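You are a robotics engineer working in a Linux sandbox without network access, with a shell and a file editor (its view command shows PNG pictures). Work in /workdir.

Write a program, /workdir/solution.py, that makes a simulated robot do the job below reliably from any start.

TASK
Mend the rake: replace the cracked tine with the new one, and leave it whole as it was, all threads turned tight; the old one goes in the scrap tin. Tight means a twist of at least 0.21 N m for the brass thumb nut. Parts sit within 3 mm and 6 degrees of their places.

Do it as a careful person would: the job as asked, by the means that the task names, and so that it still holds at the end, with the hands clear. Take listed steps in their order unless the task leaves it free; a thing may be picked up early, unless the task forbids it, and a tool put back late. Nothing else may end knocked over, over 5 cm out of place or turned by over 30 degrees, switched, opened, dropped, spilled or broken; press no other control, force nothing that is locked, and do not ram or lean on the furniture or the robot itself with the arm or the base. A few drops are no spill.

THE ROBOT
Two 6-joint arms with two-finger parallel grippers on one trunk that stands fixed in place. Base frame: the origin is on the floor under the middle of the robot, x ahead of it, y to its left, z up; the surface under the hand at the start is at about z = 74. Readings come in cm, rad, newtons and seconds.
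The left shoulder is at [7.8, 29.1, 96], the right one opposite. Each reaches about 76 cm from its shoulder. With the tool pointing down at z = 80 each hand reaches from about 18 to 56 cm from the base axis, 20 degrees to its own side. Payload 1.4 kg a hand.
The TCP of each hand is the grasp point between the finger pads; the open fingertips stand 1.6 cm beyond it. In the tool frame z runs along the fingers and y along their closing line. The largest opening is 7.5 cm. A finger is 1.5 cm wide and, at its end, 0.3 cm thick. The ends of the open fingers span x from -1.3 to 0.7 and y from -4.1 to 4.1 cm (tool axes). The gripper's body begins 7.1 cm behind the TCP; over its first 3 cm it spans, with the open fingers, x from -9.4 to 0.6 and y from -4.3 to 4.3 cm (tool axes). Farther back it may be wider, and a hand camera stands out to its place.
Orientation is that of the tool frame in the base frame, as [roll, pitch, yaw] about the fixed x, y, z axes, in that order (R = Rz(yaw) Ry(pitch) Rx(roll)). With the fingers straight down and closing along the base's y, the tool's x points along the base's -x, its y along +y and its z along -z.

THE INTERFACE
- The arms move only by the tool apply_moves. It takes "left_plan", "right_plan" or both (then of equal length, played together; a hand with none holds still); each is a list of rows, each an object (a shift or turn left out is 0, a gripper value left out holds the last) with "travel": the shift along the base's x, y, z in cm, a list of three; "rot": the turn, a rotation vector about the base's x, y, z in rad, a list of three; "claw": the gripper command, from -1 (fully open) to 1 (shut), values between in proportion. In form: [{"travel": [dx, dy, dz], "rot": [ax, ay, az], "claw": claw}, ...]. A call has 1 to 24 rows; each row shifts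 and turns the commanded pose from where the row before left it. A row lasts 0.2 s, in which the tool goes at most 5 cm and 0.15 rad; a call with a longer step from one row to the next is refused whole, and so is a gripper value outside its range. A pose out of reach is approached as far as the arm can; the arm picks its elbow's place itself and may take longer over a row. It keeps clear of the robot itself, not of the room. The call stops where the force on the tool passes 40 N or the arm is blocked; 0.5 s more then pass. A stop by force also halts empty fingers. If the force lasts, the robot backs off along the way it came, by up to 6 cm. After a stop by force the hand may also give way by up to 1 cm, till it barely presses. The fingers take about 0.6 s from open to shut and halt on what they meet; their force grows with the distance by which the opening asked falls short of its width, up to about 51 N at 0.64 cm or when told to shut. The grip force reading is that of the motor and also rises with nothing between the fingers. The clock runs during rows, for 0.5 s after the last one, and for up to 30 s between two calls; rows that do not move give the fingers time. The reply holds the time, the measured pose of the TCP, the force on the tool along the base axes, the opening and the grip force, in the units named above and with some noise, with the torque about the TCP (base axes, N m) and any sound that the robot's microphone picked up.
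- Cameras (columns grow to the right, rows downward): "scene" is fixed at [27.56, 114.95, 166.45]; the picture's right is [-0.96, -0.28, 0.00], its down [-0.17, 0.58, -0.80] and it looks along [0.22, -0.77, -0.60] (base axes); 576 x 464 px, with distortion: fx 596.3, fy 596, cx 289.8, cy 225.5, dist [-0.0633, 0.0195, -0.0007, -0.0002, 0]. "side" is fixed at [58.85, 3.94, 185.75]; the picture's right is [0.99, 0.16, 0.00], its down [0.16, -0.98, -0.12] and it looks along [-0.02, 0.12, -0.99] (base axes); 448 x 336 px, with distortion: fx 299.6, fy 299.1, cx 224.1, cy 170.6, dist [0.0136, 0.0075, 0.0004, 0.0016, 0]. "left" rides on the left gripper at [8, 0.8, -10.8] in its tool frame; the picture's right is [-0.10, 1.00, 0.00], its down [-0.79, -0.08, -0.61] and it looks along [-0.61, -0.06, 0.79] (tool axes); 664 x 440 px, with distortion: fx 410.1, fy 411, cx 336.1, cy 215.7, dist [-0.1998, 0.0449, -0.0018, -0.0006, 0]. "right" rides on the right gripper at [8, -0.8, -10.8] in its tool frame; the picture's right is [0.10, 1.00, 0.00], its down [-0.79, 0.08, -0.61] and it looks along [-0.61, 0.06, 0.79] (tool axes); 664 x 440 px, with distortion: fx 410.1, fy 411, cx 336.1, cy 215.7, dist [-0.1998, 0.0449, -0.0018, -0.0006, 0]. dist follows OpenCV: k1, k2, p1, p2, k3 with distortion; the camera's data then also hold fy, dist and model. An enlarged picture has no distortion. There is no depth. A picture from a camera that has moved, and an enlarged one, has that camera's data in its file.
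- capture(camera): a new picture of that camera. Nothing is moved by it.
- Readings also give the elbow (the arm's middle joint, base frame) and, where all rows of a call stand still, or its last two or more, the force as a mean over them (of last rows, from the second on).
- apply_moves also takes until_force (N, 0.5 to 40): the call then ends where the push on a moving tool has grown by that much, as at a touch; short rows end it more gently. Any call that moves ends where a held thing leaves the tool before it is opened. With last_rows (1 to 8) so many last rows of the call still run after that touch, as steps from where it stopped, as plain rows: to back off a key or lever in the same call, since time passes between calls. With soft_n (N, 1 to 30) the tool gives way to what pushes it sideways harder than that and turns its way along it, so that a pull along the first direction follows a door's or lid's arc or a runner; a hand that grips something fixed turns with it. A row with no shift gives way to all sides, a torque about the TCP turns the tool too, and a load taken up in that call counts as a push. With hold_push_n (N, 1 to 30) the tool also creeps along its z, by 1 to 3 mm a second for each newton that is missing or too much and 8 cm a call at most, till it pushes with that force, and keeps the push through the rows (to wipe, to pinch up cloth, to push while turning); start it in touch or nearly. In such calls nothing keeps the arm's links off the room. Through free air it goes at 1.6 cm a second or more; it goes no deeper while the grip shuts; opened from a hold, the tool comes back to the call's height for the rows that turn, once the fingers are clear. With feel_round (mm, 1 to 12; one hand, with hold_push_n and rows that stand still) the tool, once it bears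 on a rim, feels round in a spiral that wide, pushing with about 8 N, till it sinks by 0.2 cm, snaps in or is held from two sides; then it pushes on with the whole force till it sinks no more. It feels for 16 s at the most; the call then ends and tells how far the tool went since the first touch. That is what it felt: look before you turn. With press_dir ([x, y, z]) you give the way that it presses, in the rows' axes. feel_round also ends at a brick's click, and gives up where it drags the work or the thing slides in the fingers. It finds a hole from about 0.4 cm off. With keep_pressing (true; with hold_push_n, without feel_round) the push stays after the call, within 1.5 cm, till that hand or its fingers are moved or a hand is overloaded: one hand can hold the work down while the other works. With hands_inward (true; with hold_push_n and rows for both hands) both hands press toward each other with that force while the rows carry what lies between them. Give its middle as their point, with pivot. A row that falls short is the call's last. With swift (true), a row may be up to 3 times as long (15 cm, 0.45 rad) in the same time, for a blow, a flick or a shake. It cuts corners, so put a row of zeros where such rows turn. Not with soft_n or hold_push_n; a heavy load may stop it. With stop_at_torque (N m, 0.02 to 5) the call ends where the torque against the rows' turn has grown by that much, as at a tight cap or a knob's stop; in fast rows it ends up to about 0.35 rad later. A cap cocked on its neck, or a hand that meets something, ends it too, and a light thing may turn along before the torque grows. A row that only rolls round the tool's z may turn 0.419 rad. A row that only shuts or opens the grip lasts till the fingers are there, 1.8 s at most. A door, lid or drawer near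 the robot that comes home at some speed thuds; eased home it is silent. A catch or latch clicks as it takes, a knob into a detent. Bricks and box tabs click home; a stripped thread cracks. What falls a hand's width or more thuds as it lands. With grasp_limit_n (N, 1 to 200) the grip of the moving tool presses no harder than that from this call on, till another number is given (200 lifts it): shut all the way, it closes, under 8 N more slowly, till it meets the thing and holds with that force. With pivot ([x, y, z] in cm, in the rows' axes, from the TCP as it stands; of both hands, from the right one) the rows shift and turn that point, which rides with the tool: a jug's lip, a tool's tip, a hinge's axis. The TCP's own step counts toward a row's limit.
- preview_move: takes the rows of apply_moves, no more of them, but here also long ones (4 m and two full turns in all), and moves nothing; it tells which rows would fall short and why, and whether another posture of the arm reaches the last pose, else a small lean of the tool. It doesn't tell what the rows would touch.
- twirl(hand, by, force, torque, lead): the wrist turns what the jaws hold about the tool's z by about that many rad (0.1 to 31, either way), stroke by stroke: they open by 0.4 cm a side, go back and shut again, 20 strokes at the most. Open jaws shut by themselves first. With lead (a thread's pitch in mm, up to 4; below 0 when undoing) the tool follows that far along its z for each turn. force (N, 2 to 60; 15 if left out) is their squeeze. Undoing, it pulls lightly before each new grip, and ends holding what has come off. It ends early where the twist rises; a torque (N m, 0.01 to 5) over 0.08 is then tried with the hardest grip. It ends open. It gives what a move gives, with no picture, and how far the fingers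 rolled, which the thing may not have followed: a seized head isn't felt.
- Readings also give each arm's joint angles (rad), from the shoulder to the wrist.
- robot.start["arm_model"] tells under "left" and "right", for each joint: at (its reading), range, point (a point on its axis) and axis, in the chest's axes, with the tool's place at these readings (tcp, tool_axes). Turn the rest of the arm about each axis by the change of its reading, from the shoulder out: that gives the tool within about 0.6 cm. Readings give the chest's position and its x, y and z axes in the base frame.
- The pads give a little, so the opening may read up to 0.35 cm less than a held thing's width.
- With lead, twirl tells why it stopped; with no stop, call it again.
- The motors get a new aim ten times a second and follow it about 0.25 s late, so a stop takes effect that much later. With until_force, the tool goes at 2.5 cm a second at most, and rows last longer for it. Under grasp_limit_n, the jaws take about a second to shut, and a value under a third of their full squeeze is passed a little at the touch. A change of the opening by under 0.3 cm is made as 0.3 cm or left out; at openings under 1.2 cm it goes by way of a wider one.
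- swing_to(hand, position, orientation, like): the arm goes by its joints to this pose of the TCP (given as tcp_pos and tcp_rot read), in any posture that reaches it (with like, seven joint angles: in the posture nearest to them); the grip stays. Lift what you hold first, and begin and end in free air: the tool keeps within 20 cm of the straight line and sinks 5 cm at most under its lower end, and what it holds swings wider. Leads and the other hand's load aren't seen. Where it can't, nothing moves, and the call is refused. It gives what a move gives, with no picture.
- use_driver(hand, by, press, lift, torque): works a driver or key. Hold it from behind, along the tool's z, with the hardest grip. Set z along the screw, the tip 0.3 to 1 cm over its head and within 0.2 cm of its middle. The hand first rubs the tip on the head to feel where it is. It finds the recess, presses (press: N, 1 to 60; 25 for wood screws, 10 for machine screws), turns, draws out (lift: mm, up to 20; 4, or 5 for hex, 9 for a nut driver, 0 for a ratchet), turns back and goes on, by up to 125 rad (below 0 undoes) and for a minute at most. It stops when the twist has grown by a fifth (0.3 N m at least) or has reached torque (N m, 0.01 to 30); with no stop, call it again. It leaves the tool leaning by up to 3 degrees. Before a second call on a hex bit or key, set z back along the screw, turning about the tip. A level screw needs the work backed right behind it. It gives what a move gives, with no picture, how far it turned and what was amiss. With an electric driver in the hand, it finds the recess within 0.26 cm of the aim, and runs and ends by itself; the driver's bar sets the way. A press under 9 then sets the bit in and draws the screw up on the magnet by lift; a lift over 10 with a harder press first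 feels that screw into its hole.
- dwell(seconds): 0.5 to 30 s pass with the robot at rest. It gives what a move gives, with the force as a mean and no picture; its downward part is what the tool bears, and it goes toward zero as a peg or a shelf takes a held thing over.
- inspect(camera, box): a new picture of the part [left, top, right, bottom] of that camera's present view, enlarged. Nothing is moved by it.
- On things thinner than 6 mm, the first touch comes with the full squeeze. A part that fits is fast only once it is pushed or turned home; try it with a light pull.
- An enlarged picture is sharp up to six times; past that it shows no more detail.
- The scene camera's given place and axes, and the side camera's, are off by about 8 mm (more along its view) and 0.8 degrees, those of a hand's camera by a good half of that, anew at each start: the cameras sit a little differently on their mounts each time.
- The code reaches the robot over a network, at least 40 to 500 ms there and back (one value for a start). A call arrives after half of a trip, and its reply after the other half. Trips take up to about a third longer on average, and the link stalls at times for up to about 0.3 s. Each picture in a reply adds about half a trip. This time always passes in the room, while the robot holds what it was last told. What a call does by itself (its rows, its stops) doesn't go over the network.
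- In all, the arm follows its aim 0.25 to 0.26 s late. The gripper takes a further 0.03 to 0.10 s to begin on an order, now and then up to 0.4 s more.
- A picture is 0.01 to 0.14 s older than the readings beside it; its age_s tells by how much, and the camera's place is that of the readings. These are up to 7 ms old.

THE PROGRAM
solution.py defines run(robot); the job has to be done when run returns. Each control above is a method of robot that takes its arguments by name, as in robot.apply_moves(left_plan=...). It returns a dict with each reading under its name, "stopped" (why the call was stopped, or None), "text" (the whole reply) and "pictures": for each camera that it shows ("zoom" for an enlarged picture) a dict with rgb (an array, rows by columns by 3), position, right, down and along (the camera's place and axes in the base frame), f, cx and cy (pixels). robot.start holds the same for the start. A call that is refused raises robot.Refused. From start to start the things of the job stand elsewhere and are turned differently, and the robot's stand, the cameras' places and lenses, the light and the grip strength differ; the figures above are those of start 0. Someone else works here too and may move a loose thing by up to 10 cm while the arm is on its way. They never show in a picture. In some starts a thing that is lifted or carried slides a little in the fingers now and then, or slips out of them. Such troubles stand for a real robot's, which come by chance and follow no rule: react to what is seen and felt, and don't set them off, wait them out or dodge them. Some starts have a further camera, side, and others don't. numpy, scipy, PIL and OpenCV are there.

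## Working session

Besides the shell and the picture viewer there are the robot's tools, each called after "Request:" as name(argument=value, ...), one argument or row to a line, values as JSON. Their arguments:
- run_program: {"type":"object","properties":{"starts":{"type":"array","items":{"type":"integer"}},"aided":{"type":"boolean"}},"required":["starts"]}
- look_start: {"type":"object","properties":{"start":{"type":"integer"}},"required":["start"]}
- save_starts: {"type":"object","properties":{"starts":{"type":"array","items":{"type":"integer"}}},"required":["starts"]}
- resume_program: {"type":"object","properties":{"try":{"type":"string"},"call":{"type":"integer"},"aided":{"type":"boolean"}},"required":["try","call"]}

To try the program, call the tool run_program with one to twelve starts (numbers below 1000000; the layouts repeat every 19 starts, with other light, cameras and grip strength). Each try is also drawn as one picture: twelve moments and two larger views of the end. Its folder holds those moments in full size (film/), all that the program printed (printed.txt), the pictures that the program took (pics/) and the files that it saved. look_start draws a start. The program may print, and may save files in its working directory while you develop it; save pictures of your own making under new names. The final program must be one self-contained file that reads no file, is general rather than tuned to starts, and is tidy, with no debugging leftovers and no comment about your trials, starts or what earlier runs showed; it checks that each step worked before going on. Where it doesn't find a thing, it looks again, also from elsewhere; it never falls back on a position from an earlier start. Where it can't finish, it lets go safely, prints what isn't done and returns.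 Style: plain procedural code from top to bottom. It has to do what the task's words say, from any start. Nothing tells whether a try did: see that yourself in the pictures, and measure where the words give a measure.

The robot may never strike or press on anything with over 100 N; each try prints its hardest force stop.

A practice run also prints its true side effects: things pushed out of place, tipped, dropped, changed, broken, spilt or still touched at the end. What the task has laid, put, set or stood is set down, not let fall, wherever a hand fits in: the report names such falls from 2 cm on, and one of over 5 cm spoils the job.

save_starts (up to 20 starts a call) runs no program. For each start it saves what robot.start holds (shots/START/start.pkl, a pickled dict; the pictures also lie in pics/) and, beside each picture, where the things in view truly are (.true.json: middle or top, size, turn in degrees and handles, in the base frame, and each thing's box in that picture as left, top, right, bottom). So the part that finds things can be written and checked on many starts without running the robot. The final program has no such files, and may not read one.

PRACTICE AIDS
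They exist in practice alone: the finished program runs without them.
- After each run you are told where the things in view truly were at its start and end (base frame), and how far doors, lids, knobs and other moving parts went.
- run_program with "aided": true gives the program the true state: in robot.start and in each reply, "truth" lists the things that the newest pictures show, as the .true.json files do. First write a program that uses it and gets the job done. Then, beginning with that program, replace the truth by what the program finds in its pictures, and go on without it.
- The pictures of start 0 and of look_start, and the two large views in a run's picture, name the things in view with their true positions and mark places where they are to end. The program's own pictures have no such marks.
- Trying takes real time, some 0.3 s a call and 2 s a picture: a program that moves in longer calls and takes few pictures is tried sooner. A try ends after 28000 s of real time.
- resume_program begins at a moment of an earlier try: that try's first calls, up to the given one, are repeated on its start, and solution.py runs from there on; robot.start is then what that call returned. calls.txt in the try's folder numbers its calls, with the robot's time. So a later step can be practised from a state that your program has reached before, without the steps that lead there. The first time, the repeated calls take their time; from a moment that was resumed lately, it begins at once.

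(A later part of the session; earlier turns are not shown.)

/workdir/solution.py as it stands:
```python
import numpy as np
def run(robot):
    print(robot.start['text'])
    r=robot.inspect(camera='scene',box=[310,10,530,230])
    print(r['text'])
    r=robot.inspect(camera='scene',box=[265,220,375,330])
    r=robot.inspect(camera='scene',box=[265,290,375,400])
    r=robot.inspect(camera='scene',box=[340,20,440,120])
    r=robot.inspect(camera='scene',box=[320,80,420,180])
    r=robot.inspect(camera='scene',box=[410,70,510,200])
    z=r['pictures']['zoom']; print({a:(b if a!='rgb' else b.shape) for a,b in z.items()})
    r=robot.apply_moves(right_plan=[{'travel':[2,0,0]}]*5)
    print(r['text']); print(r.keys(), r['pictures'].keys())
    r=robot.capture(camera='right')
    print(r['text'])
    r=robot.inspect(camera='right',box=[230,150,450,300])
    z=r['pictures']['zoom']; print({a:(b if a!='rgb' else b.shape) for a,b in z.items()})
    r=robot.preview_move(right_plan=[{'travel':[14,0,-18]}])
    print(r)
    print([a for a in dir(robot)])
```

Request:
run_program(
  starts=[2],
  aided=true,
)

```text
start 2: the program ran to its end; ended at 2 s after 10 calls; force stops 0; side effects: none; picture: runs/002_start2/film.png
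truly, at the start (base frame, cm): tine middle [49.5, 10.6, 79.8], turned -90.0 degrees; tine middle [49.5, 7.8, 79.8], turned -90.0 degrees; tine middle [49.5, 5.0, 79.8], turned -90.0 degrees; tine middle [35.9, -12.4, 78.8], turned -86.0 degrees; tine middle [49.5, -0.6, 79.8], turned -90.0 degrees; keeper bar middle [49.5, 5.0, 77.9], turned -90.0 degrees; brass thumb nut middle [49.5, 15.0, 79.1], turned -90.0 degrees; brass thumb nut middle [49.5, -5.0, 79.1], turned -90.0 degrees; cracked tine middle [49.5, 2.2, 79.8], turned -90.0 degrees; rake scrap top [58.0, -8.7, 74.4], turned -92.0 degrees; tine block middle [36.5, -19.8, 75.0], turned -86.0 degrees; bar rest middle [48.5, 35.0, 74.7], turned -90.0 degrees; scrap tin middle [58.0, -8.7, 75.5], turned -92.0 degrees
truly, at the end (base frame, cm): tine middle [49.5, 10.6, 79.8], turned -90.0 degrees; tine middle [49.5, 7.8, 79.8], turned -90.0 degrees; tine middle [49.5, 5.0, 79.8], turned -90.0 degrees; tine middle [35.9, -12.4, 78.8], turned -86.0 degrees; tine middle [49.5, -0.6, 79.8], turned -90.0 degrees; keeper bar middle [49.5, 5.0, 77.9], turned -90.0 degrees; brass thumb nut middle [49.5, 15.0, 79.1], turned -90.0 degrees; brass thumb nut middle [49.5, -5.0, 79.1], turned -90.0 degrees; cracked tine middle [49.5, 2.2, 79.8], turned -90.0 degrees; rake scrap top [58.0, -8.7, 74.4], turned -92.0 degrees; tine block middle [36.5, -19.8, 75.0], turned -86.0 degrees; scrap tin middle [58.0, -8.7, 75.5], turned -92.0 degrees; bar rest middle [48.5, 35.0, 74.7], turned -90.0 degrees
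en
{'position': array([ 26.79,  -8.39, 110.71]), 'right': array([-0.0989,  0.9944,  0.0392]), 'down': array([0.7393, 0.047 , 0.6717]), 'along': array([ 0.666 ,  0.0954, -0.7398]), 'f': 1178.4, 'cx': 319.8, 'cy': 192.1, 'age_s': 0.092, 'rgb': (441, 664, 3)}
{'stopped': None, 'text': 'every row is in reach', 'every row is in reach': '', 'truth': [{'name': 'tine', 'centre': [49.5, 10.6, 79.8], 'size': [1.9, 1.9, 8.0], 'yaw': -90.0, 'tilt': 0, 'foot_top_z': [75.8, 83.8]}, {'name': 'tine', 'centre': [49.5, 7.8, 79.8], 'size': [1.9, 1.9, 8.0], 'yaw': -90.0, 'tilt': 0, 'foot_top_z': [75.8, 83.8]}, {'name': 'tine', 'centre': [49.5, 5.0, 79.8], 'size': [1.9, 1.9, 8.0], 'yaw': -90.0, 'tilt': 0, 'foot_top_z': [75.8, 83.8]}, {'name': 'tine', 'centre': [35.9, -12.4, 78.8], 'size': [1.9, 1.9, 8.0], 'yaw': -86.0, 'tilt': 0, 'foot_top_z': [74.8, 82.8]}, {'name': 'tine', 'centre': [49.5, -0.6, 79.8], 'size': [1.9, 1.9, 8.0], 'yaw': -90.0, 'tilt': 0, 'foot_top_z': [75.8, 83.8]}, {'name': 'keeper bar', 'centre': [49.5, 5.0, 77.9], 'size': [24.0, 3.2, 0.8], 'yaw': -90.0, 'tilt': 0, 'foot_top_z': [77.5, 78.3]}, {'name': 'brass thumb nut', 'centre': [49.5, 15.0, 79.1], 'size': [3.0, 3.0, 1.7], 'yaw': -90.0, 'tilt': 0, 'foot_top_z': [78.3, 80.0]}, {'name': 'brass thumb nut', 'centre': [49.5, -5.0, 79.1], 'size': [3.0, 3.0, 1.7], 'yaw': -90.0, 'tilt': 0, 'foot_top_z': [78.3, 80.0]}, {'name': 'cracked tine', 'centre': [49.5, 2.2, 79.8], 'size': [1.9, 1.9, 8.0], 'yaw': -90.0, 'tilt': 0, 'foot_top_z': [75.8, 83.8]}, {'name': 'rake scrap', 'top': [58.0, -8.7, 74.4], 'size': [14.4, 7.9], 'yaw': -92.0}, {'name': 'tine block', 'centre': [36.5, -19.8, 75.0], 'size': [19.6, 5.0, 2.0], 'yaw': -86.0, 'tilt': 0, 'foot_top_z': [74.0, 76.0]}, {'name': 'scrap tin', 'centre': [58.0, -8.7, 75.5], 'size': [15.0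, 8.5, 3.0], 'yaw': -92.0, 'tilt': 0, 'foot_top_z': [74.0, 77.0]}, {'name': 'bar rest', 'centre': [48.5, 35.0, 74.7], 'size': [15.2, 6.0, 1.4], 'yaw': -90.0, 'tilt': 0, 'foot_top_z': [74.0, 75.4]}], 'pictures': {}}
['Refused', '__class__', '__copy__', '__deepcopy__', '__delattr__', '__dict__', '__dir__', '__doc__', '__eq__', '__firstlineno__', '__format__', '__ge__', '__getattr__', '__getattribute__', '__getstate__', '__gt__', '__hash__', '__init__', '__init_subclass__', '__le__', '__lt__', '__module__', '__ne__', '__new__', '__reduce__', '__reduce_ex__', '__repr__', '__setattr__', '__sizeof__', '__static_attributes__', '__str__', '__subclasshook__', '__weakref__', '_answer', '_n', 'start']
```

```bash
cd /workdir; ls runs/*; ls runs/002_start2/pics; cut -c1-400 runs/002_start2/printed.txt | head -120; cat runs/002_start2/calls.txt
```

```text
calls.txt
film
film.png
pics
printed.txt
solution.py
000_left.json
000_left.png
000_right.json
000_right.png
000_scene.json
000_scene.png
000_side.json
000_side.png
001_zoom.json
001_zoom.png
002_zoom.json
002_zoom.png
003_zoom.json
003_zoom.png
004_zoom.json
004_zoom.png
005_zoom.json
005_zoom.png
006_zoom.json
006_zoom.png
008_right.json
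008_right.png
009_zoom.json
009_zoom.png
time_s: 0.0
left_tcp_pos: [29.88, 14.74, 97.78]
left_tcp_rot: [-3.131, -0.002, 3.14]
left_contact_force: [-0.3, -0.6, 0.0]
left_torque: [-0.02, 0.02, -0.03]
left_grip_width: 7.5
left_finger_force: 0.1
left_joint angles: [0.49, 0.183, 0.0, 1.634, 1.321, 1.56, 0.487]
left_elbow: [12.01, 26.8, 122.0]
right_tcp_pos: [26.35, -7.94, 100.83]
right_tcp_rot: [3.133, 0.01, 3.14]
right_contact_force: [0.3, 0.0, 0.1]
right_torque: [0.03, -0.04, 0.0]
right_grip_width: 7.5
right_finger_force: 0.0
right_joint angles: [0.728, 0.222, 0.0, 1.464, 1.442, 1.571, 0.728]
right_elbow: [11.8, -24.8, 121.8]
chest position: [-0.01, 0.0, 95.99]
chest axes: [[1.0, -0.0004, 0.0], [0.0004, 1.0, 0.0], [0.0, 0.0, 1.0]]
2.04 times; it has an f, cx and cy of its own
{'position': array([ 35.41, -43.29, 150.15]), 'right': array([ 0.9779, -0.209 ,  0.    ]), 'down': array([-0.1551, -0.726 , -0.67  ]), 'along': array([ 0.14  ,  0.6552, -0.7424]), 'f': 1683.8, 'cx': -310.8, 'cy': 549.6, 'age_s': 0.075, 'rgb': (461, 576, 3)}
time_s: 2.1
left_tcp_pos: [29.88, 14.75, 97.78]
left_tcp_rot: [-3.131, -0.002, 3.14]
left_contact_force: [0.3, 0.5, -0.1]
left_torque: [-0.01, 0.01, -0.03]
left_grip_width: 7.5
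left_finger_force: 0.0
left_joint angles: [0.49, 0.183, 0.0, 1.634, 1.321, 1.56, 0.487]
left_elbow: [12.01, 26.8, 122.0]
right_tcp_pos: [35.58, -7.08, 100.59]
right_tcp_rot: [3.094, 0.071, 3.14]
right_contact_force: [-2.2, -0.8, -2.3]
right_torque: [0.22, -0.32, -0.01]
right_grip_width: 7.5
right_finger_force: 0.0
right_joint angles: [0.593, 0.485, 0.0, 1.107, 1.464, 1.573, 0.593]
right_elbow: [17.89, -22.01, 119.39]
right hand out of reach, approached as far as the arm can: row 5 (row 5: joint 4 at its end (1 is at the shoulder); short by 2.1 cm and 0.0 rad)
right joints allow a turn about the tool's z of: [1.396, -0.175]
chest position: [-0.01, 0.0, 95.99]
chest axes: [[1.0, 0.0, 0.0], [0.0, 1.0, 0.0], [0.0, 0.0, 1.0]]
dict_keys(['stopped', 'text', 'time_s', 'left_tcp_pos', 'left_tcp_rot', 'left_contact_force', 'left_torque', 'left_grip_width', 'left_finger_force', 'left_joint angles', 'left_elbow', 'right_tcp_pos', 'right_tcp_rot', 'right_contact_force', 'right_torque', 'right_grip_width', 'right_finger_force', 'right_joint angles', 'right_elbow', 'right hand out of reach, approached as far as the arm can', "ri
taken
{'position': array([ 26.79,  -8.39, 110.71]), 'right': array([-0.0989,  0.9944,  0.0392]), 'down': array([0.7393, 0.047 , 0.6717]), 'along': array([ 0.666 ,  0.0954, -0.7398]), 'f': 1178.4, 'cx': 319.8, 'cy': 192.1, 'age_s': 0.092, 'rgb': (441, 664, 3)}
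{'stopped': None, 'text': 'every row is in reach', 'every row is in reach': '', 'truth': [{'name': 'tine', 'centre': [49.5, 10.6, 79.8], 'size': [1.9, 1.9, 8.0], 'yaw': -90.0, 'tilt': 0, 'foot_top_z': [75.8, 83.8]}, {'name': 'tine', 'centre': [49.5, 7.8, 79.8], 'size': [1.9, 1.9, 8.0], 'yaw': -90.0, 'tilt': 0, 'foot_top_z': [75.8, 83.8]}, {'name': 'tine', 'centre': [49.5, 5.0, 79.8], 'size': [1.9,
['Refused', '__class__', '__copy__', '__deepcopy__', '__delattr__', '__dict__', '__dir__', '__doc__', '__eq__', '__firstlineno__', '__format__', '__ge__', '__getattr__', '__getattribute__', '__getstate__', '__gt__', '__hash__', '__init__', '__init_subclass__', '__le__', '__lt__', '__module__', '__ne__', '__new__', '__reduce__', '__reduce_ex__', '__repr__', '__setattr__', '__sizeof__', '__static_at
1 0.1 s inspect
2 0.2 s inspect
3 0.3 s inspect
4 0.3 s inspect
5 0.4 s inspect
6 0.5 s inspect
7 2.1 s apply_moves
8 2.2 s capture
9 2.3 s inspect
10 2.4 s preview_move
```

```bash
cd /workdir; cat > mont.py <<'EOF'
import sys
from PIL import Image, ImageDraw
def mont(files,out,cols=3,scale=1.0):
    ims=[Image.open(f).convert('RGB') for f in files]
    w=int(max(i.size[0] for i in ims)*scale); h=int(max(i.size[1] for i in ims)*scale)
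    rows=(len(ims)+cols-1)//cols
    M=Image.new('RGB',(w*cols,h*rows))
    for k,(im,f) in enumerate(zip(ims,files)):
        if scale!=1: im=im.resize((int(im.size[0]*scale),int(im.size[1]*scale)),Image.LANCZOS)
        ImageDraw.Draw(im).text((3,3),'/'.join(f.split('/')[-3::2]),fill=(255,255,0))
        M.paste(im,((k%cols)*w,(k//cols)*h))
    M.save(out)
if __name__=='__main__':
    mont(sys.argv[4:],sys.argv[1],int(sys.argv[2]),float(sys.argv[3]))
EOF
python3 mont.py v/a.png 3 1 runs/002_start2/pics/00[1-6]_zoom.png runs/002_start2/pics/008_right.png runs/002_start2/pics/009_zoom.png
```

```text
(no output)
```

View /workdir/v/a.png

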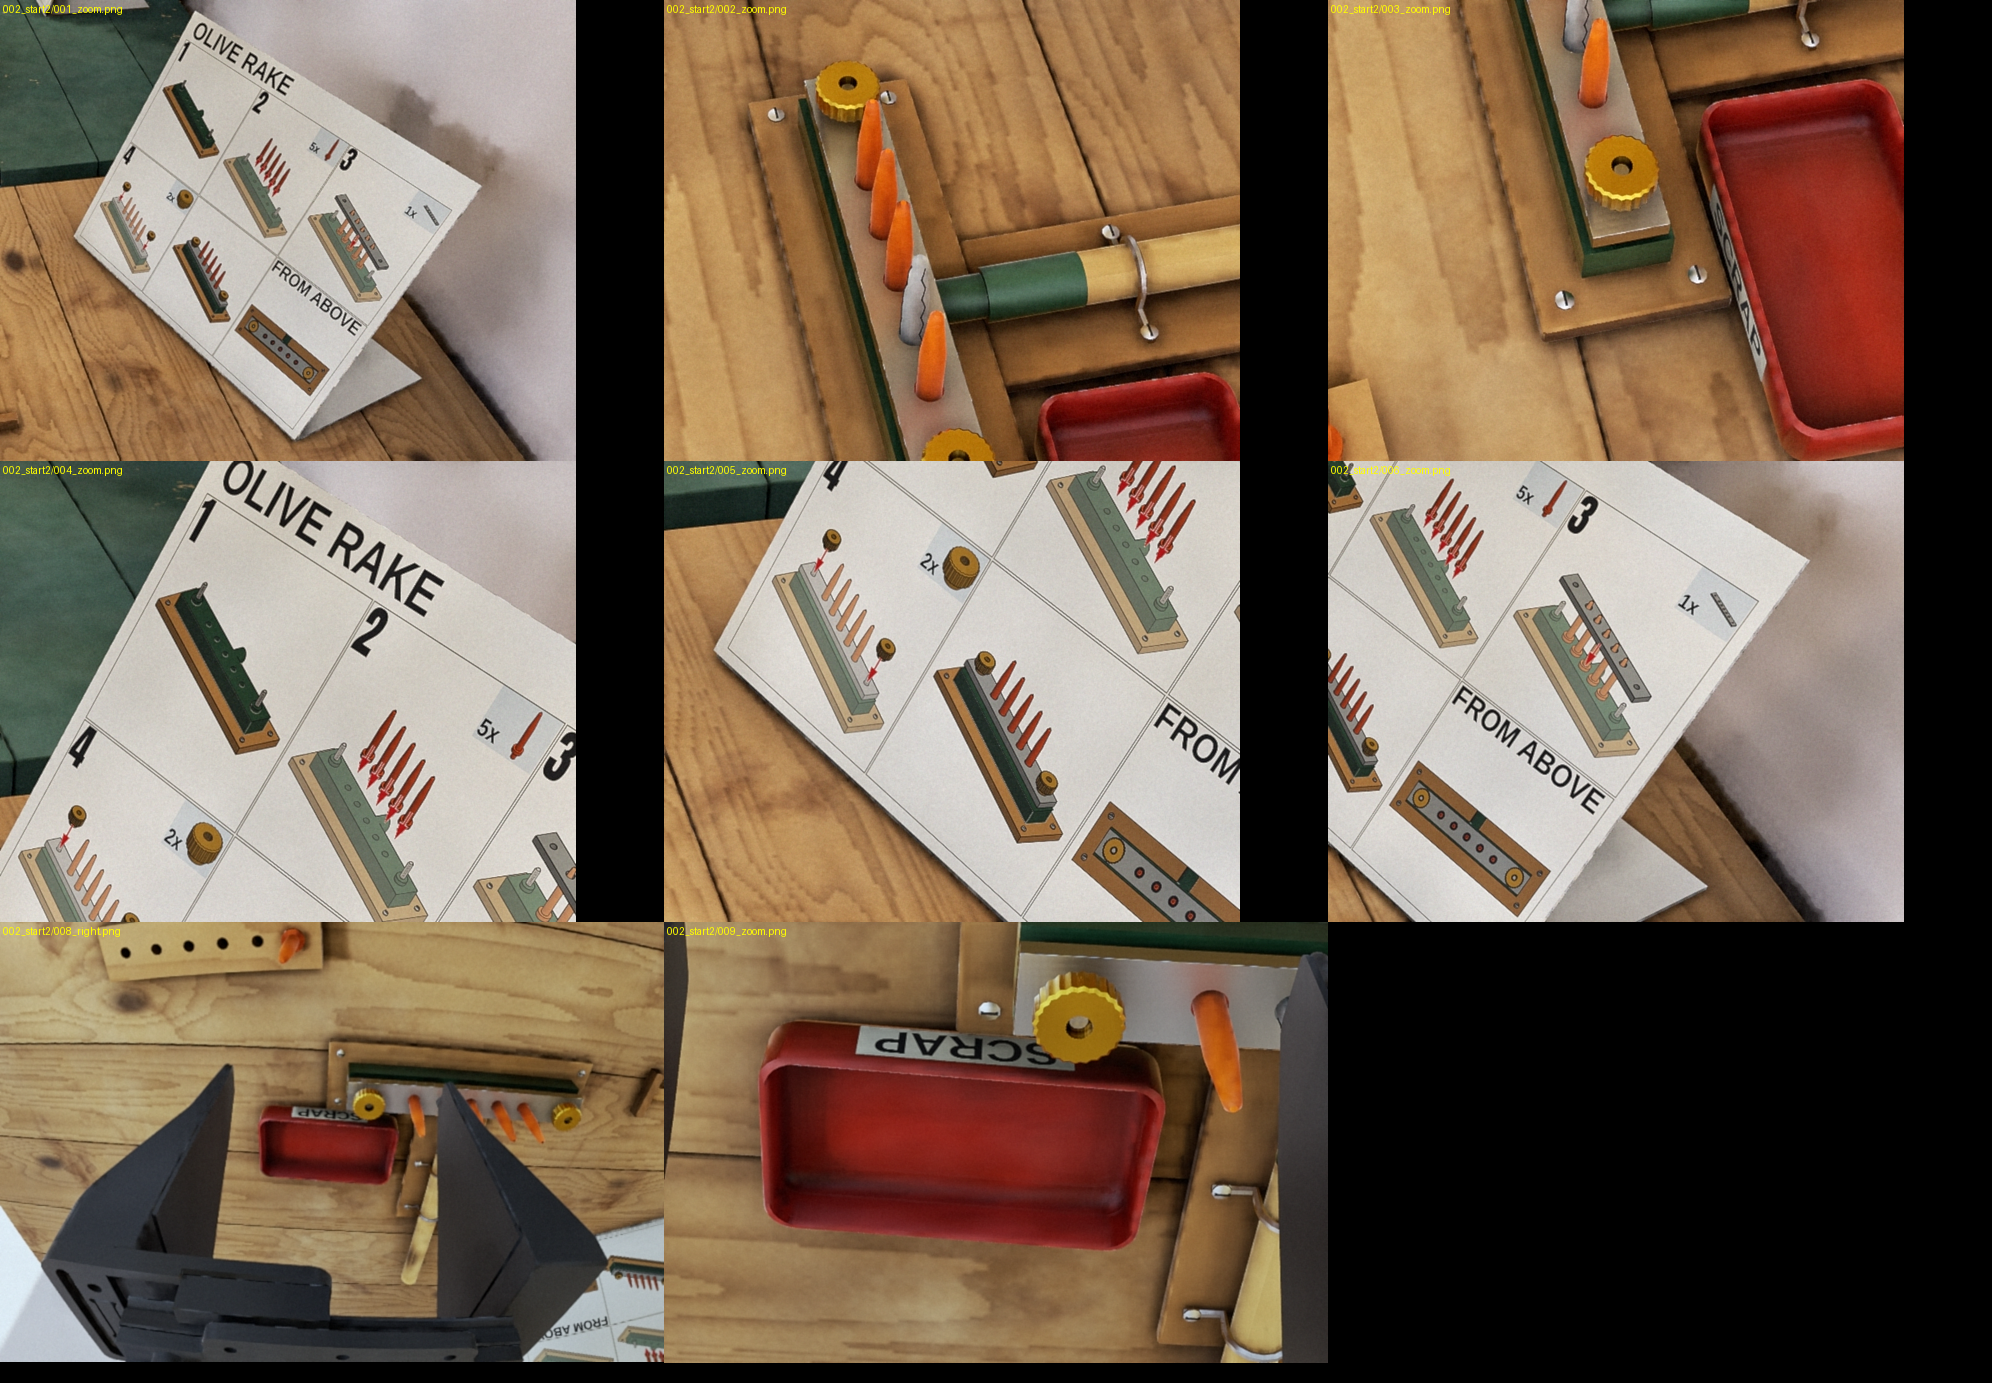

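```bash
cd /workdir; cat > kin.py <<'EOF'
import numpy as np, pickle
from scipy.spatial.transform import Rotation as Rot
from scipy.optimize import least_squares
def fk(model,q,chest=np.array([0,0,96.])):
    R=np.eye(3); t=np.zeros(3)
    for i in range(7):
        a=np.array(model['axis'][i],float); p=np.array(model['point'][i],float)
        if not a.any(): continue
        Ri=Rot.from_rotvec(a/np.linalg.norm(a)*(q[i]-model['at'][i])).as_matrix()
        t=t+R@(p-Ri@p); R=R@Ri
    return R@np.array(model['tcp'])+t+chest, R@np.array(model['tool_axes']).T
def down(yaw):
    return Rot.from_rotvec([0,0,yaw]).as_matrix()@np.diag([-1.,1,-1])
IDX=[0,1,3,4,5,6]
def ik(model,p,R,q0=None,bounds=True):
    q0=np.array(model['at'] if q0 is None else q0,float)
    lo=np.array(model['range'])[IDX,0]; hi=np.array(model['range'])[IDX,1]
    def f(x):
        q=q0.copy(); q[IDX]=x
        pp,RR=fk(model,q)
        return np.r_[pp-p,20*Rot.from_matrix(RR@R.T).as_rotvec()]
    s=least_squares(f,np.clip(q0[IDX],lo+1e-4,hi-1e-4),bounds=(lo,hi))
    q=q0.copy(); q[IDX]=s.x
    return q,np.linalg.norm(s.fun)
EOF
python3 -c "
from kin import *
st=pickle.load(open('shots/0/start.pkl','rb'))
M=st['arm_model']
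np.set_printoptions(precision=2,suppress=True,linewidth=200)
def tab(hand,xy,zs):
    print(hand,xy)
    for z in zs:
        s=''
        for yd in range(-180,181,15):
            q0=np.array(M[hand]['at']); q0[6]=np.clip(q0[6]+(np.radians(yd) if hand=='left' else -np.radians(yd)),-2,2)
            q,e=ik(M[hand],np.r_[xy,z],down(np.radians(yd)),q0)
            s+=' %4s'%('%d'%yd if e<0.05 else '.')
        print('  z',z,s)
for y in (-15,-5,0,2.2,7.2): tab('right',[49.5,y],[80,85,90,95])
for y in (20,15,10,5,-5): tab('left',[49.5,y],[80,85,90,95])
tab('right',[58.5,-16],[77,80,85,90])
tab('right',[58,-8.7],[77,80,85,90])
tab('right',[31,-12],[77,80,85,90,95,100])
"

```

```text
right [49.5, -15]
  z 80     .    .    .    .    .    .  -90  -75  -60  -45  -30  -15    0   15   30   45   60   75   90  105  120  135    .    .    .
  z 85     .    .    .    .    .    .  -90  -75  -60  -45  -30  -15    0   15   30   45   60   75   90  105  120  135    .    .    .
  z 90     .    .    .    .    .    .  -90  -75  -60  -45  -30  -15    .    .    .    .   60   75   90  105  120  135    .    .    .
  z 95     .    .    .    .    .    .  -90  -75    .    .    .    .    .    .    .    .    .    .    .    .  120  135    .    .    .
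right [49.5, -5]
  z 80     .    .    .    .    .    .  -90  -75  -60  -45  -30    .    .    .    .    .    .    .   90  105  120  135  150    .    .
  z 85     .    .    .    .    .    .  -90  -75  -60  -45    .    .    .    .    .    .    .    .    .  105  120  135  150    .    .
  z 90     .    .    .    .    .    .  -90  -75    .    .    .    .    .    .    .    .    .    .    .    .    .  135  150    .    .
  z 95     .    .    .    .    .    .    .    .    .    .    .    .    .    .    .    .    .    .    .    .    .    .    .    .    .
right [49.5, 0]
  z 80     .    .    .    .    .    .    .  -75  -60    .    .    .    .    .    .    .    .    .    .    .    .  135  150    .    .
  z 85     .    .    .    .    .    .    .  -75    .    .    .    .    .    .    .    .    .    .    .    .    .    .  150    .    .
  z 90     .    .    .    .    .    .    .    .    .    .    .    .    .    .    .    .    .    .    .    .    .    .    .    .    .
  z 95     .    .    .    .    .    .    .    .    .    .    .    .    .    .    .    .    .    .    .    .    .    .    .    .    .
right [49.5, 2.2]
  z 80     .    .    .    .    .    .    .  -75    .    .    .    .    .    .    .    .    .    .    .    .    .    .  150    .    .
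  z 85     .    .    .    .    .    .    .    .    .    .    .    .    .    .    .    .    .    .    .    .    .    .    .    .    .
  z 90     .    .    .    .    .    .    .    .    .    .    .    .    .    .    .    .    .    .    .    .    .    .    .    .    .
  z 95     .    .    .    .    .    .    .    .    .    .    .    .    .    .    .    .    .    .    .    .    .    .    .    .    .
right [49.5, 7.2]
  z 80     .    .    .    .    .    .    .    .    .    .    .    .    .    .    .    .    .    .    .    .    .    .    .    .    .
  z 85     .    .    .    .    .    .    .    .    .    .    .    .    .    .    .    .    .    .    .    .    .    .    .    .    .
  z 90     .    .    .    .    .    .    .    .    .    .    .    .    .    .    .    .    .    .    .    .    .    .    .    .    .
  z 95     .    .    .    .    .    .    .    .    .    .    .    .    .    .    .    .    .    .    .    .    .    .    .    .    .
left [49.5, 20]
  z 80     .    .    . -135 -120 -105  -90  -75  -60  -45  -30  -15    0   15   30   45   60   75   90  105    .    .    .    .    .
  z 85     .    .    . -135 -120 -105  -90  -75  -60  -45  -30  -15    0   15   30   45   60   75   90  105    .    .    .    .    .
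  z 90     .    .    . -135 -120 -105  -90  -75  -60  -45  -30  -15    0   15   30   45   60   75   90  105    .    .    .    .    .
  z 95     .    .    . -135 -120 -105  -90    .    .    .    .    .    .    .    .    .   60   75   90  105    .    .    .    .    .
left [49.5, 15]
  z 80     .    .    . -135 -120 -105  -90  -75  -60  -45  -30  -15    0   15   30   45   60   75   90    .    .    .    .    .    .
  z 85     .    .    . -135 -120 -105  -90  -75  -60  -45  -30  -15    0   15   30   45   60   75   90    .    .    .    .    .    .
  z 90     .    .    . -135 -120 -105  -90  -75  -60    .    .    .    .   15   30   45   60   75   90    .    .    .    .    .    .
  z 95     .    .    . -135 -120    .    .    .    .    .    .    .    .    .    .    .    .   75   90    .    .    .    .    .    .
left [49.5, 10]
  z 80     .    .    . -135 -120 -105  -90  -75  -60  -45  -30  -15    0   15   30   45   60   75   90    .    .    .    .    .    .
  z 85     .    .    . -135 -120 -105  -90  -75  -60    .    .    .    0   15   30   45   60   75   90    .    .    .    .    .    .
  z 90     .    .    . -135 -120 -105    .    .    .    .    .    .    .    .    .   45   60   75   90    .    .    .    .    .    .
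  z 95     .    .    .    .    .    .    .    .    .    .    .    .    .    .    .    .    .    .   90    .    .    .    .    .    .
left [49.5, 5]
  z 80     .    . -150 -135 -120 -105  -90    .    .    .    .    .    .    .   30   45   60   75   90    .    .    .    .    .    .
  z 85     .    . -150 -135 -120 -105    .    .    .    .    .    .    .    .    .   45   60   75   90    .    .    .    .    .    .
  z 90     .    . -150 -135    .    .    .    .    .    .    .    .    .    .    .    .    .   75   90    .    .    .    .    .    .
  z 95     .    .    .    .    .    .    .    .    .    .    .    .    .    .    .    .    .    .    .    .    .    .    .    .    .
left [49.5, -5]
  z 80     .    .    .    .    .    .    .    .    .    .    .    .    .    .    .    .    .    .    .    .    .    .    .    .    .
  z 85     .    .    .    .    .    .    .    .    .    .    .    .    .    .    .    .    .    .    .    .    .    .    .    .    .
  z 90     .    .    .    .    .    .    .    .    .    .    .    .    .    .    .    .    .    .    .    .    .    .    .    .    .
  z 95     .    .    .    .    .    .    .    .    .    .    .    .    .    .    .    .    .    .    .    .    .    .    .    .    .
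right [58.5, -16]
  z 77     .    .    .    .    . -105  -90    .    .    .    .    .    .    .    .    .    .    .    .    .  120  135    .    .    .
  z 80     .    .    .    .    . -105    .    .    .    .    .    .    .    .    .    .    .    .    .    .    .  135    .    .    .
  z 85     .    .    .    .    .    .    .    .    .    .    .    .    .    .    .    .    .    .    .    .    .    .    .    .    .
  z 90     .    .    .    .    .    .    .    .    .    .    .    .    .    .    .    .    .    .    .    .    .    .    .    .    .
right [58, -8.7]
  z 77     .    .    .    .    .    .    .    .    .    .    .    .    .    .    .    .    .    .    .    .    .    .    .    .    .
  z 80     .    .    .    .    .    .    .    .    .    .    .    .    .    .    .    .    .    .    .    .    .    .    .    .    .
  z 85     .    .    .    .    .    .    .    .    .    .    .    .    .    .    .    .    .    .    .    .    .    .    .    .    .
  z 90     .    .    .    .    .    .    .    .    .    .    .    .    .    .    .    .    .    .    .    .    .    .    .    .    .
right [31, -12]
  z 77     .    .    .    .    .    .    .  -75  -60  -45  -30  -15    0   15   30   45   60   75   90  105  120  135  150    .    .
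  z 80     .    .    .    .    .    .    .  -75  -60  -45  -30  -15    0   15   30   45   60   75   90  105  120  135  150    .    .
  z 85     .    .    .    .    .    .    .  -75  -60  -45  -30  -15    0   15   30   45   60   75   90  105  120  135  150    .    .
  z 90     .    .    .    .    .    .    .  -75  -60  -45  -30  -15    0   15   30   45   60   75   90  105  120  135  150    .    .
  z 95     .    .    .    .    .    .    .  -75  -60  -45  -30  -15    0   15   30   45   60   75   90  105  120  135  150    .    .
  z 100     .    .    .    .    .    .    .  -75  -60  -45  -30  -15    0   15   30   45   60   75   90  105  120  135  150    .    .
```

```bash
cd /workdir; cat > lib0.py <<'EOF'
import numpy as np, pickle
from scipy.spatial.transform import Rotation as Rot
np.set_printoptions(precision=3,suppress=True,linewidth=200)
S={}
def pose(hand,r=None):
    r=r or S['r']
    return np.array(r[hand+'_tcp_pos'],float),Rot.from_euler('xyz',r[hand+'_tcp_rot']).as_matrix()
def rv(v): return Rot.from_rotvec(v).as_matrix()
def vr(R): return Rot.from_matrix(R).as_rotvec()
def down(yaw,lean=0): return rv([0,0,np.radians(yaw)])@rv([0,-np.radians(lean),0])@np.diag([-1.,1,-1])
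def call(name,**k):
    r=getattr(S['robot'],name)(**k)
    if 'left_tcp_pos' in r: S['r']=r
    return r
def rows(d,w,step=2.5,turn=0.14,claw=None):
    n=int(max(1,np.ceil(np.linalg.norm(d)/step),np.ceil(np.linalg.norm(w)/turn)))
    row={'travel':[float(x) for x in np.array(d)/n],'rot':[float(x) for x in np.array(w)/n]}
    if claw is not None: row['claw']=claw
    return [row]*n
def mv(hand,plan,**k):
    for i in range(0,len(plan),24):
        r=call('apply_moves',**{hand+'_plan':plan[i:i+24]},**k)
        if r['stopped']: print('STOPPED',r['stopped']); break
    return r
def goto(hand,p,R,**k):
    p0,R0=pose(hand)
    return mv(hand,rows(np.array(p)-p0,vr(R@R0.T)),**k)
def show(hand,tag='',p=None,R=None):
    p0,R0=pose(hand); r=S['r']
    e='' if p is None else 'err %s %s'%(p0-p,np.degrees(vr(R0@R.T)).round(2))
    print(tag,r['time_s'],p0,e,'F',r[hand+'_contact_force'],'T',r[hand+'_torque'],'q',r[hand+'_joint angles'],r[hand+'_grip_width'],r[hand+'_finger_force'],[k for k in r if 'reach' in k])
def init(robot):
    S['robot']=robot; S['r']=robot.start
def shot(hand,tag,box=None):
    r=call('capture',camera=hand) if box is None else call('inspect',camera=hand,box=[int(b) for b in box])
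    pic=r['pictures'][hand if box is None else 'zoom']
    S.setdefault('log',[]).append(dict(tag=tag,hand=hand,pic=pic,r={k:v for k,v in S['r'].items() if k not in('pictures','arm_model')},truth=r.get('truth')))
    return pic
def save():
    pickle.dump(S.get('log',[]),open('log.pkl','wb'))
EOF
cat > exp.py <<'EOF'
def run(robot):
    init(robot)
    h='right'
    p=np.array([42,-8,90.]); R=down(20,20)
    goto(h,p,R); show(h,'go',p,R)
    for i in range(2):
        mv(h,[{}]*2); show(h,'zero',p,R)
    for i in range(3):
        goto(h,p,R); show(h,'again',p,R)
    for ax in range(3):
      for sg in (1,-1):
        for i in range(5):
            d=np.zeros(3); d[ax]=0.1*sg
            mv(h,rows(d,np.zeros(3))); show(h,'step %d %d'%(ax,sg),p,R)
    call('dwell',seconds=2); show(h,'dwell',p,R)
    shot(h,'a')
    for c in (-0.5,0,0.5,1,-1):
        mv(h,[{'claw':c}]); show(h,'claw',p,R); shot(h,'claw')
    save()
EOF
cat lib0.py exp.py > solution.py
```

```text
(no output)
```

Request:
run_program(
  starts=[0],
)

```text
start 0: the program ran to its end; ended at 41 s after 48 calls; force stops 0; side effects: none; picture: runs/003_start0/film.png
truly, at the start (base frame, cm): tine middle [49.5, 10.6, 79.8], turned -90.0 degrees; tine middle [49.5, 7.8, 79.8], turned -90.0 degrees; tine middle [49.5, 5.0, 79.8], turned -90.0 degrees; tine middle [40.9, -12.8, 78.8], turned -108.0 degrees; tine middle [49.5, -0.6, 79.8], turned -90.0 degrees; keeper bar middle [49.5, 5.0, 77.9], turned -90.0 degrees; brass thumb nut middle [49.5, 15.0, 79.1], turned -90.0 degrees; brass thumb nut middle [49.5, -5.0, 79.1], turned -90.0 degrees; cracked tine middle [49.5, 2.2, 79.8], turned -90.0 degrees; rake scrap top [58.5, -21.0, 74.4], turned -90.0 degrees; tine block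 middle [38.7, -19.9, 75.0], turned -108.0 degrees; bar rest middle [48.5, 35.0, 74.7], turned -90.0 degrees; scrap tin middle [58.5, -21.0, 75.5], turned -90.0 degrees
truly, at the end (base frame, cm): tine middle [49.5, 10.6, 79.8], turned -90.0 degrees; tine middle [49.5, 7.8, 79.8], turned -90.0 degrees; tine middle [49.5, 5.0, 79.8], turned -90.0 degrees; tine middle [40.9, -12.8, 78.8], turned -108.0 degrees; tine middle [49.5, -0.6, 79.8], turned -90.0 degrees; keeper bar middle [49.5, 5.0, 77.9], turned -90.0 degrees; brass thumb nut middle [49.5, 15.0, 79.1], turned -90.0 degrees; brass thumb nut middle [49.5, -5.0, 79.1], turned -90.0 degrees; cracked tine middle [49.5, 2.2, 79.8], turned -90.0 degrees; rake scrap top [58.5, -21.0, 74.4], turned -90.0 degrees; tine block middle [38.7, -19.9, 75.0], turned -108.0 degrees; scrap tin middle [58.5, -21.0, 75.5], turned -90.0 degrees; bar rest middle [48.5, 35.0, 74.7], turned -90.0 degrees
2 1 26.2 [41.89 -8.04 89.89] err [-0.11 -0.04 -0.11] [-0.46  0.69  0.25] F [-1.7, -0.8, -1.0] T [0.02, -0.03, -0.06] q [0.557, 0.464, 0.0, 1.571, 0.78, 1.641, 0.192] 7.49 0.0 []
step 2 1 27.0 [41.88 -8.03 89.9 ] err [-0.12 -0.03 -0.1 ] [-0.46  0.69  0.25] F [-0.2, 0.5, -0.2] T [0.02, -0.02, 0.0] q [0.557, 0.463, 0.0, 1.571, 0.78, 1.641, 0.192] 7.49 0.0 []
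step 2 1 27.9 [41.81 -8.06 90.08] err [-0.19 -0.06  0.08] [-0.5   0.8   0.25] F [0.8, 1.6, -2.0] T [0.07, -0.09, -0.04] q [0.557, 0.461, 0.0, 1.567, 0.787, 1.641, 0.192] 7.49 0.1 []
step 2 -1 28.7 [41.8  -8.03 90.04] err [-0.2  -0.03  0.04] [-0.5   0.8   0.36] F [1.0, 0.8, 0.2] T [0.02, -0.07, -0.03] q [0.559, 0.463, 0.0, 1.567, 0.787, 1.641, 0.192] 7.49 0.1 []
step 2 -1 29.6 [41.81 -8.03 90.03] err [-0.19 -0.03  0.03] [-0.5   0.8   0.36] F [0.1, 0.1, 0.3] T [0.02, -0.03, 0.02] q [0.559, 0.463, 0.0, 1.567, 0.787, 1.641, 0.192] 7.49 0.1 []
step 2 -1 30.4 [41.84 -8.02 90.05] err [-0.16 -0.02  0.05] [-0.46  0.69  0.36] F [3.4, 2.5, 0.4] T [-0.05, 0.01, -0.01] q [0.559, 0.461, 0.0, 1.567, 0.784, 1.641, 0.192] 7.49 0.1 []
step 2 -1 31.2 [41.89 -8.06 90.  ] err [-0.11 -0.06  0.  ] [-0.42  0.58  0.25] F [1.4, 1.2, 0.3] T [-0.01, 0.0, -0.02] q [0.557, 0.463, 0.0, 1.567, 0.782, 1.641, 0.19] 7.49 0.0 []
step 2 -1 32.0 [41.86 -7.94 89.94] err [-0.14  0.06 -0.06] [-0.38  0.47  0.36] F [6.6, 4.2, 0.8] T [-0.05, 0.1, 0.03] q [0.56, 0.461, 0.0, 1.571, 0.777, 1.641, 0.192] 7.49 0.0 []
dwell 34.7 [41.88 -8.   89.91] err [-0.12  0.   -0.09] [-0.38  0.47  0.36] F [0.8, 1.4, 0.2] T [-0.04, 0.04, -0.04] q [0.557, 0.463, 0.0, 1.571, 0.777, 1.641, 0.19] 7.49 0.1 []
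claw 35.9 [41.88 -8.02 89.91] err [-0.12 -0.02 -0.09] [-0.42  0.58  0.36] F [0.1, 0.4, 0.5] T [0.03, 0.0, -0.03] q [0.557, 0.463, 0.0, 1.571, 0.778, 1.641, 0.19] 5.59 0.1 []
claw 37.2 [41.82 -8.05 89.76] err [-0.18 -0.05 -0.24] [-0.42  0.58  0.36] F [0.1, -0.6, -0.1] T [0.02, -0.01, 0.01] q [0.557, 0.461, 0.0, 1.58, 0.771, 1.641, 0.19] 3.8 0.0 []
claw 38.5 [41.85 -8.   89.77] err [-0.15  0.   -0.23] [-0.38  0.47  0.36] F [0.5, 0.6, -0.4] T [0.0, 0.01, -0.01] q [0.559, 0.461, 0.0, 1.58, 0.768, 1.641, 0.192] 1.9 0.0 []
claw 39.7 [41.83 -8.08 89.83] err [-0.17 -0.08 -0.17] [-0.42  0.58  0.36] F [-0.8, -0.6, -0.5] T [0.0, -0.02, -0.02] q [0.557, 0.461, 0.0, 1.576, 0.775, 1.641, 0.19] 0.0 39.4 []
claw 41.2 [41.87 -8.05 89.82] err [-0.13 -0.05 -0.18] [-0.38  0.47  0.36] F [-0.1, -0.2, 0.2] T [-0.06, -0.01, 0.01] q [0.557, 0.461, 0.0, 1.578, 0.771, 1.641, 0.19] 7.49 0.1 []
```

```bash
cd /workdir; d=$(ls -d runs/* | tail -1); echo $d; ls $d; cat $d/printed.txt
```

```text
runs/003_start0
calls.txt
film
film.png
log.pkl
pics
printed.txt
solution.py
go 2.2 [41.78 -8.11 89.9 ] err [-0.22 -0.11 -0.1 ] [-0.07  0.1  -0.04] F [-5.6, -3.6, -0.8] T [-0.01, 0.04, -0.06] q [0.557, 0.449, 0.0, 1.593, 0.759, 1.641, 0.195] 7.49 0.0 []
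zero 3.3 [41.77 -8.11 89.92] err [-0.23 -0.11 -0.08] [-0.07  0.1  -0.04] F [-1.7, -0.3, -0.8] T [-0.02, 0.0, -0.02] q [0.557, 0.447, 0.0, 1.593, 0.759, 1.641, 0.195] 7.49 0.0 []
zero 4.3 [41.77 -8.11 89.92] err [-0.23 -0.11 -0.08] [-0.07  0.1  -0.04] F [-1.9, -1.3, -0.7] T [0.0, 0.04, -0.02] q [0.557, 0.447, 0.0, 1.593, 0.759, 1.641, 0.195] 7.49 0.0 []
again 5.2 [42.15 -7.94 90.02] err [0.15 0.06 0.02] [ 0.18 -0.24 -0.05] F [-2.8, -1.9, -0.4] T [0.01, -0.05, -0.02] q [0.555, 0.456, 0.0, 1.578, 0.759, 1.641, 0.195] 7.49 0.1 []
again 6.0 [42.14 -7.93 90.05] err [0.14 0.07 0.05] [ 0.18 -0.24 -0.05] F [0.2, -0.3, -0.3] T [0.0, 0.01, -0.03] q [0.557, 0.456, 0.0, 1.58, 0.759, 1.641, 0.195] 7.49 0.0 []
again 6.9 [41.92 -8.04 89.94] err [-0.08 -0.04 -0.06] [-0.13  0.26  0.19] F [-7.8, -3.9, -2.6] T [-0.03, -0.08, 0.0] q [0.555, 0.456, 0.0, 1.581, 0.768, 1.639, 0.192] 7.49 0.2 []
step 0 1 7.7 [41.94 -8.   89.98] err [-0.06  0.   -0.02] [-0.14  0.14  0.29] F [-2.9, -1.6, -1.2] T [-0.01, -0.02, 0.0] q [0.557, 0.457, 0.0, 1.578, 0.77, 1.641, 0.192] 7.49 0.0 []
step 0 1 8.6 [42.01 -8.   90.06] err [0.01 0.   0.06] [-0.14  0.14  0.29] F [-2.3, -1.3, -0.8] T [0.0, -0.02, -0.04] q [0.555, 0.457, 0.0, 1.574, 0.771, 1.641, 0.19] 7.49 0.1 []
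step 0 1 9.4 [42.17 -7.99 90.05] err [0.17 0.01 0.05] [-0.14  0.14  0.29] F [-1.7, -0.7, -1.0] T [0.05, -0.01, -0.04] q [0.555, 0.463, 0.0, 1.567, 0.771, 1.641, 0.188] 7.49 0.0 []
step 0 1 10.2 [42.21 -7.98 90.02] err [0.21 0.02 0.02] [-0.14  0.14  0.29] F [-2.8, -1.9, -0.2] T [0.02, -0.03, 0.0] q [0.555, 0.464, 0.0, 1.566, 0.771, 1.641, 0.188] 7.49 0.0 []
step 0 1 11.1 [42.29 -8.06 90.1 ] err [ 0.29 -0.06  0.1 ] [-0.12  0.08  0.29] F [-1.8, -1.2, -0.7] T [0.03, -0.04, -0.02] q [0.552, 0.464, 0.0, 1.562, 0.775, 1.641, 0.187] 7.49 0.2 []
step 0 -1 11.9 [42.27 -8.03 90.1 ] err [ 0.27 -0.03  0.1 ] [-0.12  0.08  0.29] F [-1.0, -0.5, -0.7] T [0.0, 0.01, 0.02] q [0.552, 0.464, 0.0, 1.562, 0.775, 1.641, 0.187] 7.49 0.1 []
step 0 -1 12.8 [42.25 -8.01 90.11] err [ 0.25 -0.01  0.11] [-0.12  0.08  0.29] F [0.3, -0.3, 0.9] T [-0.04, -0.04, 0.01] q [0.553, 0.464, 0.0, 1.562, 0.775, 1.641, 0.187] 7.49 0.1 []
step 0 -1 13.6 [42.25 -7.93 90.13] err [0.25 0.07 0.13] [-0.12  0.08  0.4 ] F [3.3, 1.8, 0.5] T [-0.04, 0.0, 0.01] q [0.555, 0.464, 0.0, 1.562, 0.775, 1.641, 0.187] 7.49 0.1 []
step 0 -1 14.4 [42.16 -8.01 90.04] err [ 0.16 -0.01  0.04] [-0.28  0.21  0.36] F [2.9, 2.4, 0.8] T [0.02, -0.01, -0.02] q [0.555, 0.464, 0.0, 1.566, 0.775, 1.641, 0.187] 7.49 0.1 []
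step 0 -1 15.3 [41.94 -8.07 89.84] err [-0.06 -0.07 -0.16] [-0.5   0.49  0.38] F [3.2, 2.5, 1.2] T [-0.01, 0.02, 0.0] q [0.557, 0.463, 0.0, 1.573, 0.775, 1.641, 0.187] 7.49 0.0 []
step 1 1 16.1 [41.93 -8.04 89.82] err [-0.07 -0.04 -0.18] [-0.5   0.49  0.38] F [1.3, 0.3, 0.9] T [-0.01, 0.05, 0.03] q [0.557, 0.464, 0.0, 1.573, 0.775, 1.641, 0.188] 7.49 0.1 []
step 1 1 17.0 [41.91 -7.99 89.83] err [-0.09  0.01 -0.17] [-0.4   0.53  0.42] F [0.3, 0.0, -0.7] T [-0.02, -0.02, 0.02] q [0.559, 0.464, 0.0, 1.573, 0.775, 1.641, 0.188] 7.49 0.1 []
step 1 1 17.8 [41.91 -7.99 89.83] err [-0.09  0.01 -0.17] [-0.4   0.53  0.42] F [0.0, -1.3, -0.1] T [-0.03, 0.01, 0.04] q [0.559, 0.464, 0.0, 1.573, 0.775, 1.641, 0.188] 7.49 0.1 []
step 1 1 18.6 [41.92 -7.94 89.85] err [-0.08  0.06 -0.15] [-0.4   0.53  0.42] F [-1.2, -1.4, -0.5] T [-0.02, 0.0, 0.06] q [0.559, 0.464, 0.0, 1.571, 0.775, 1.641, 0.19] 7.49 0.1 []
step 1 1 19.5 [41.85 -7.72 89.89] err [-0.15  0.28 -0.11] [-0.26  0.46  0.46] F [-1.6, -1.0, -0.5] T [-0.01, 0.0, 0.01] q [0.564, 0.464, 0.0, 1.569, 0.775, 1.641, 0.194] 7.49 0.0 []
step 1 -1 20.3 [41.88 -7.76 89.92] err [-0.12  0.24 -0.08] [-0.26  0.46  0.34] F [3.6, 2.1, 1.0] T [-0.03, 0.02, 0.02] q [0.562, 0.464, 0.0, 1.569, 0.775, 1.641, 0.194] 7.49 0.1 []
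step 1 -1 21.2 [41.89 -7.79 89.92] err [-0.11  0.21 -0.08] [-0.26  0.46  0.34] F [-0.3, -0.5, 0.7] T [0.02, -0.02, -0.01] q [0.562, 0.464, 0.0, 1.569, 0.775, 1.641, 0.194] 7.49 0.1 []
step 1 -1 22.0 [41.97 -7.91 89.92] err [-0.03  0.09 -0.08] [-0.26  0.46  0.29] F [2.8, 2.5, 0.6] T [-0.02, 0.02, -0.06] q [0.559, 0.464, 0.0, 1.569, 0.775, 1.641, 0.194] 7.49 0.0 []
step 1 -1 22.8 [41.96 -7.89 89.91] err [-0.04  0.11 -0.09] [-0.26  0.46  0.29] F [0.5, 0.1, 0.4] T [-0.04, 0.01, -0.01] q [0.559, 0.464, 0.0, 1.569, 0.775, 1.641, 0.194] 7.49 0.0 []
step 1 -1 23.7 [41.91 -8.   89.84] err [-0.09  0.   -0.16] [-0.32  0.62  0.29] F [1.3, 2.2, 0.7] T [-0.06, 0.01, -0.07] q [0.557, 0.464, 0.0, 1.573, 0.775, 1.641, 0.192] 7.49 0.1 []
step 2 1 24.5 [41.92 -8.   89.87] err [-0.08  0.   -0.13] [-0.3   0.57  0.29] F [-0.6, 0.6, -0.8] T [0.03, -0.03, -0.01] q [0.557, 0.463, 0.0, 1.573, 0.775, 1.641, 0.192] 7.49 0.1 []
step 2 1 25.4 [41.9  -7.99 89.87] err [-0.1   0.01 -0.13] [-0.42  0.58  0.25] F [-1.3, -0.1, -0.8] T [0.04, -0.03, -0.01] q [0.559, 0.463, 0.0, 1.573, 0.777, 1.641, 0.192] 7.49 0.1 []
step 2 1 26.2 [41.89 -8.04 89.89] err [-0.11 -0.04 -0.11] [-0.46  0.69  0.25] F [-1.7, -0.8, -1.0] T [0.02, -0.03, -0.06] q [0.557, 0.464, 0.0, 1.571, 0.78, 1.641, 0.192] 7.49 0.0 []
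step 2 1 27.0 [41.88 -8.03 89.9 ] err [-0.12 -0.03 -0.1 ] [-0.46  0.69  0.25] F [-0.2, 0.5, -0.2] T [0.02, -0.02, 0.0] q [0.557, 0.463, 0.0, 1.571, 0.78, 1.641, 0.192] 7.49 0.0 []
step 2 1 27.9 [41.81 -8.06 90.08] err [-0.19 -0.06  0.08] [-0.5   0.8   0.25] F [0.8, 1.6, -2.0] T [0.07, -0.09, -0.04] q [0.557, 0.461, 0.0, 1.567, 0.787, 1.641, 0.192] 7.49 0.1 []
step 2 -1 28.7 [41.8  -8.03 90.04] err [-0.2  -0.03  0.04] [-0.5   0.8   0.36] F [1.0, 0.8, 0.2] T [0.02, -0.07, -0.03] q [0.559, 0.463, 0.0, 1.567, 0.787, 1.641, 0.192] 7.49 0.1 []
step 2 -1 29.6 [41.81 -8.03 90.03] err [-0.19 -0.03  0.03] [-0.5   0.8   0.36] F [0.1, 0.1, 0.3] T [0.02, -0.03, 0.02] q [0.559, 0.463, 0.0, 1.567, 0.787, 1.641, 0.192] 7.49 0.1 []
step 2 -1 30.4 [41.84 -8.02 90.05] err [-0.16 -0.02  0.05] [-0.46  0.69  0.36] F [3.4, 2.5, 0.4] T [-0.05, 0.01, -0.01] q [0.559, 0.461, 0.0, 1.567, 0.784, 1.641, 0.192] 7.49 0.1 []
step 2 -1 31.2 [41.89 -8.06 90.  ] err [-0.11 -0.06  0.  ] [-0.42  0.58  0.25] F [1.4, 1.2, 0.3] T [-0.01, 0.0, -0.02] q [0.557, 0.463, 0.0, 1.567, 0.782, 1.641, 0.19] 7.49 0.0 []
step 2 -1 32.0 [41.86 -7.94 89.94] err [-0.14  0.06 -0.06] [-0.38  0.47  0.36] F [6.6, 4.2, 0.8] T [-0.05, 0.1, 0.03] q [0.56, 0.461, 0.0, 1.571, 0.777, 1.641, 0.192] 7.49 0.0 []
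dwell 34.7 [41.88 -8.   89.91] err [-0.12  0.   -0.09] [-0.38  0.47  0.36] F [0.8, 1.4, 0.2] T [-0.04, 0.04, -0.04] q [0.557, 0.463, 0.0, 1.571, 0.777, 1.641, 0.19] 7.49 0.1 []
claw 35.9 [41.88 -8.02 89.91] err [-0.12 -0.02 -0.09] [-0.42  0.58  0.36] F [0.1, 0.4, 0.5] T [0.03, 0.0, -0.03] q [0.557, 0.463, 0.0, 1.571, 0.778, 1.641, 0.19] 5.59 0.1 []
claw 37.2 [41.82 -8.05 89.76] err [-0.18 -0.05 -0.24] [-0.42  0.58  0.36] F [0.1, -0.6, -0.1] T [0.02, -0.01, 0.01] q [0.557, 0.461, 0.0, 1.58, 0.771, 1.641, 0.19] 3.8 0.0 []
claw 38.5 [41.85 -8.   89.77] err [-0.15  0.   -0.23] [-0.38  0.47  0.36] F [0.5, 0.6, -0.4] T [0.0, 0.01, -0.01] q [0.559, 0.461, 0.0, 1.58, 0.768, 1.641, 0.192] 1.9 0.0 []
claw 39.7 [41.83 -8.08 89.83] err [-0.17 -0.08 -0.17] [-0.42  0.58  0.36] F [-0.8, -0.6, -0.5] T [0.0, -0.02, -0.02] q [0.557, 0.461, 0.0, 1.576, 0.775, 1.641, 0.19] 0.0 39.4 []
claw 41.2 [41.87 -8.05 89.82] err [-0.13 -0.05 -0.18] [-0.38  0.47  0.36] F [-0.1, -0.2, 0.2] T [-0.06, -0.01, 0.01] q [0.557, 0.461, 0.0, 1.578, 0.771, 1.641, 0.19] 7.49 0.1 []
```

```bash
cd /workdir; ls runs/003_start0/pics/*right.png; python3 mont.py v/a.png 3 1 $(ls runs/003_start0/pics/*right.png | tail -6)
```

```text
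runs/003_start0/pics/000_right.png
runs/003_start0/pics/044_right.png
runs/003_start0/pics/047_right.png
runs/003_start0/pics/049_right.png
runs/003_start0/pics/051_right.png
runs/003_start0/pics/053_right.png
runs/003_start0/pics/056_right.png
```

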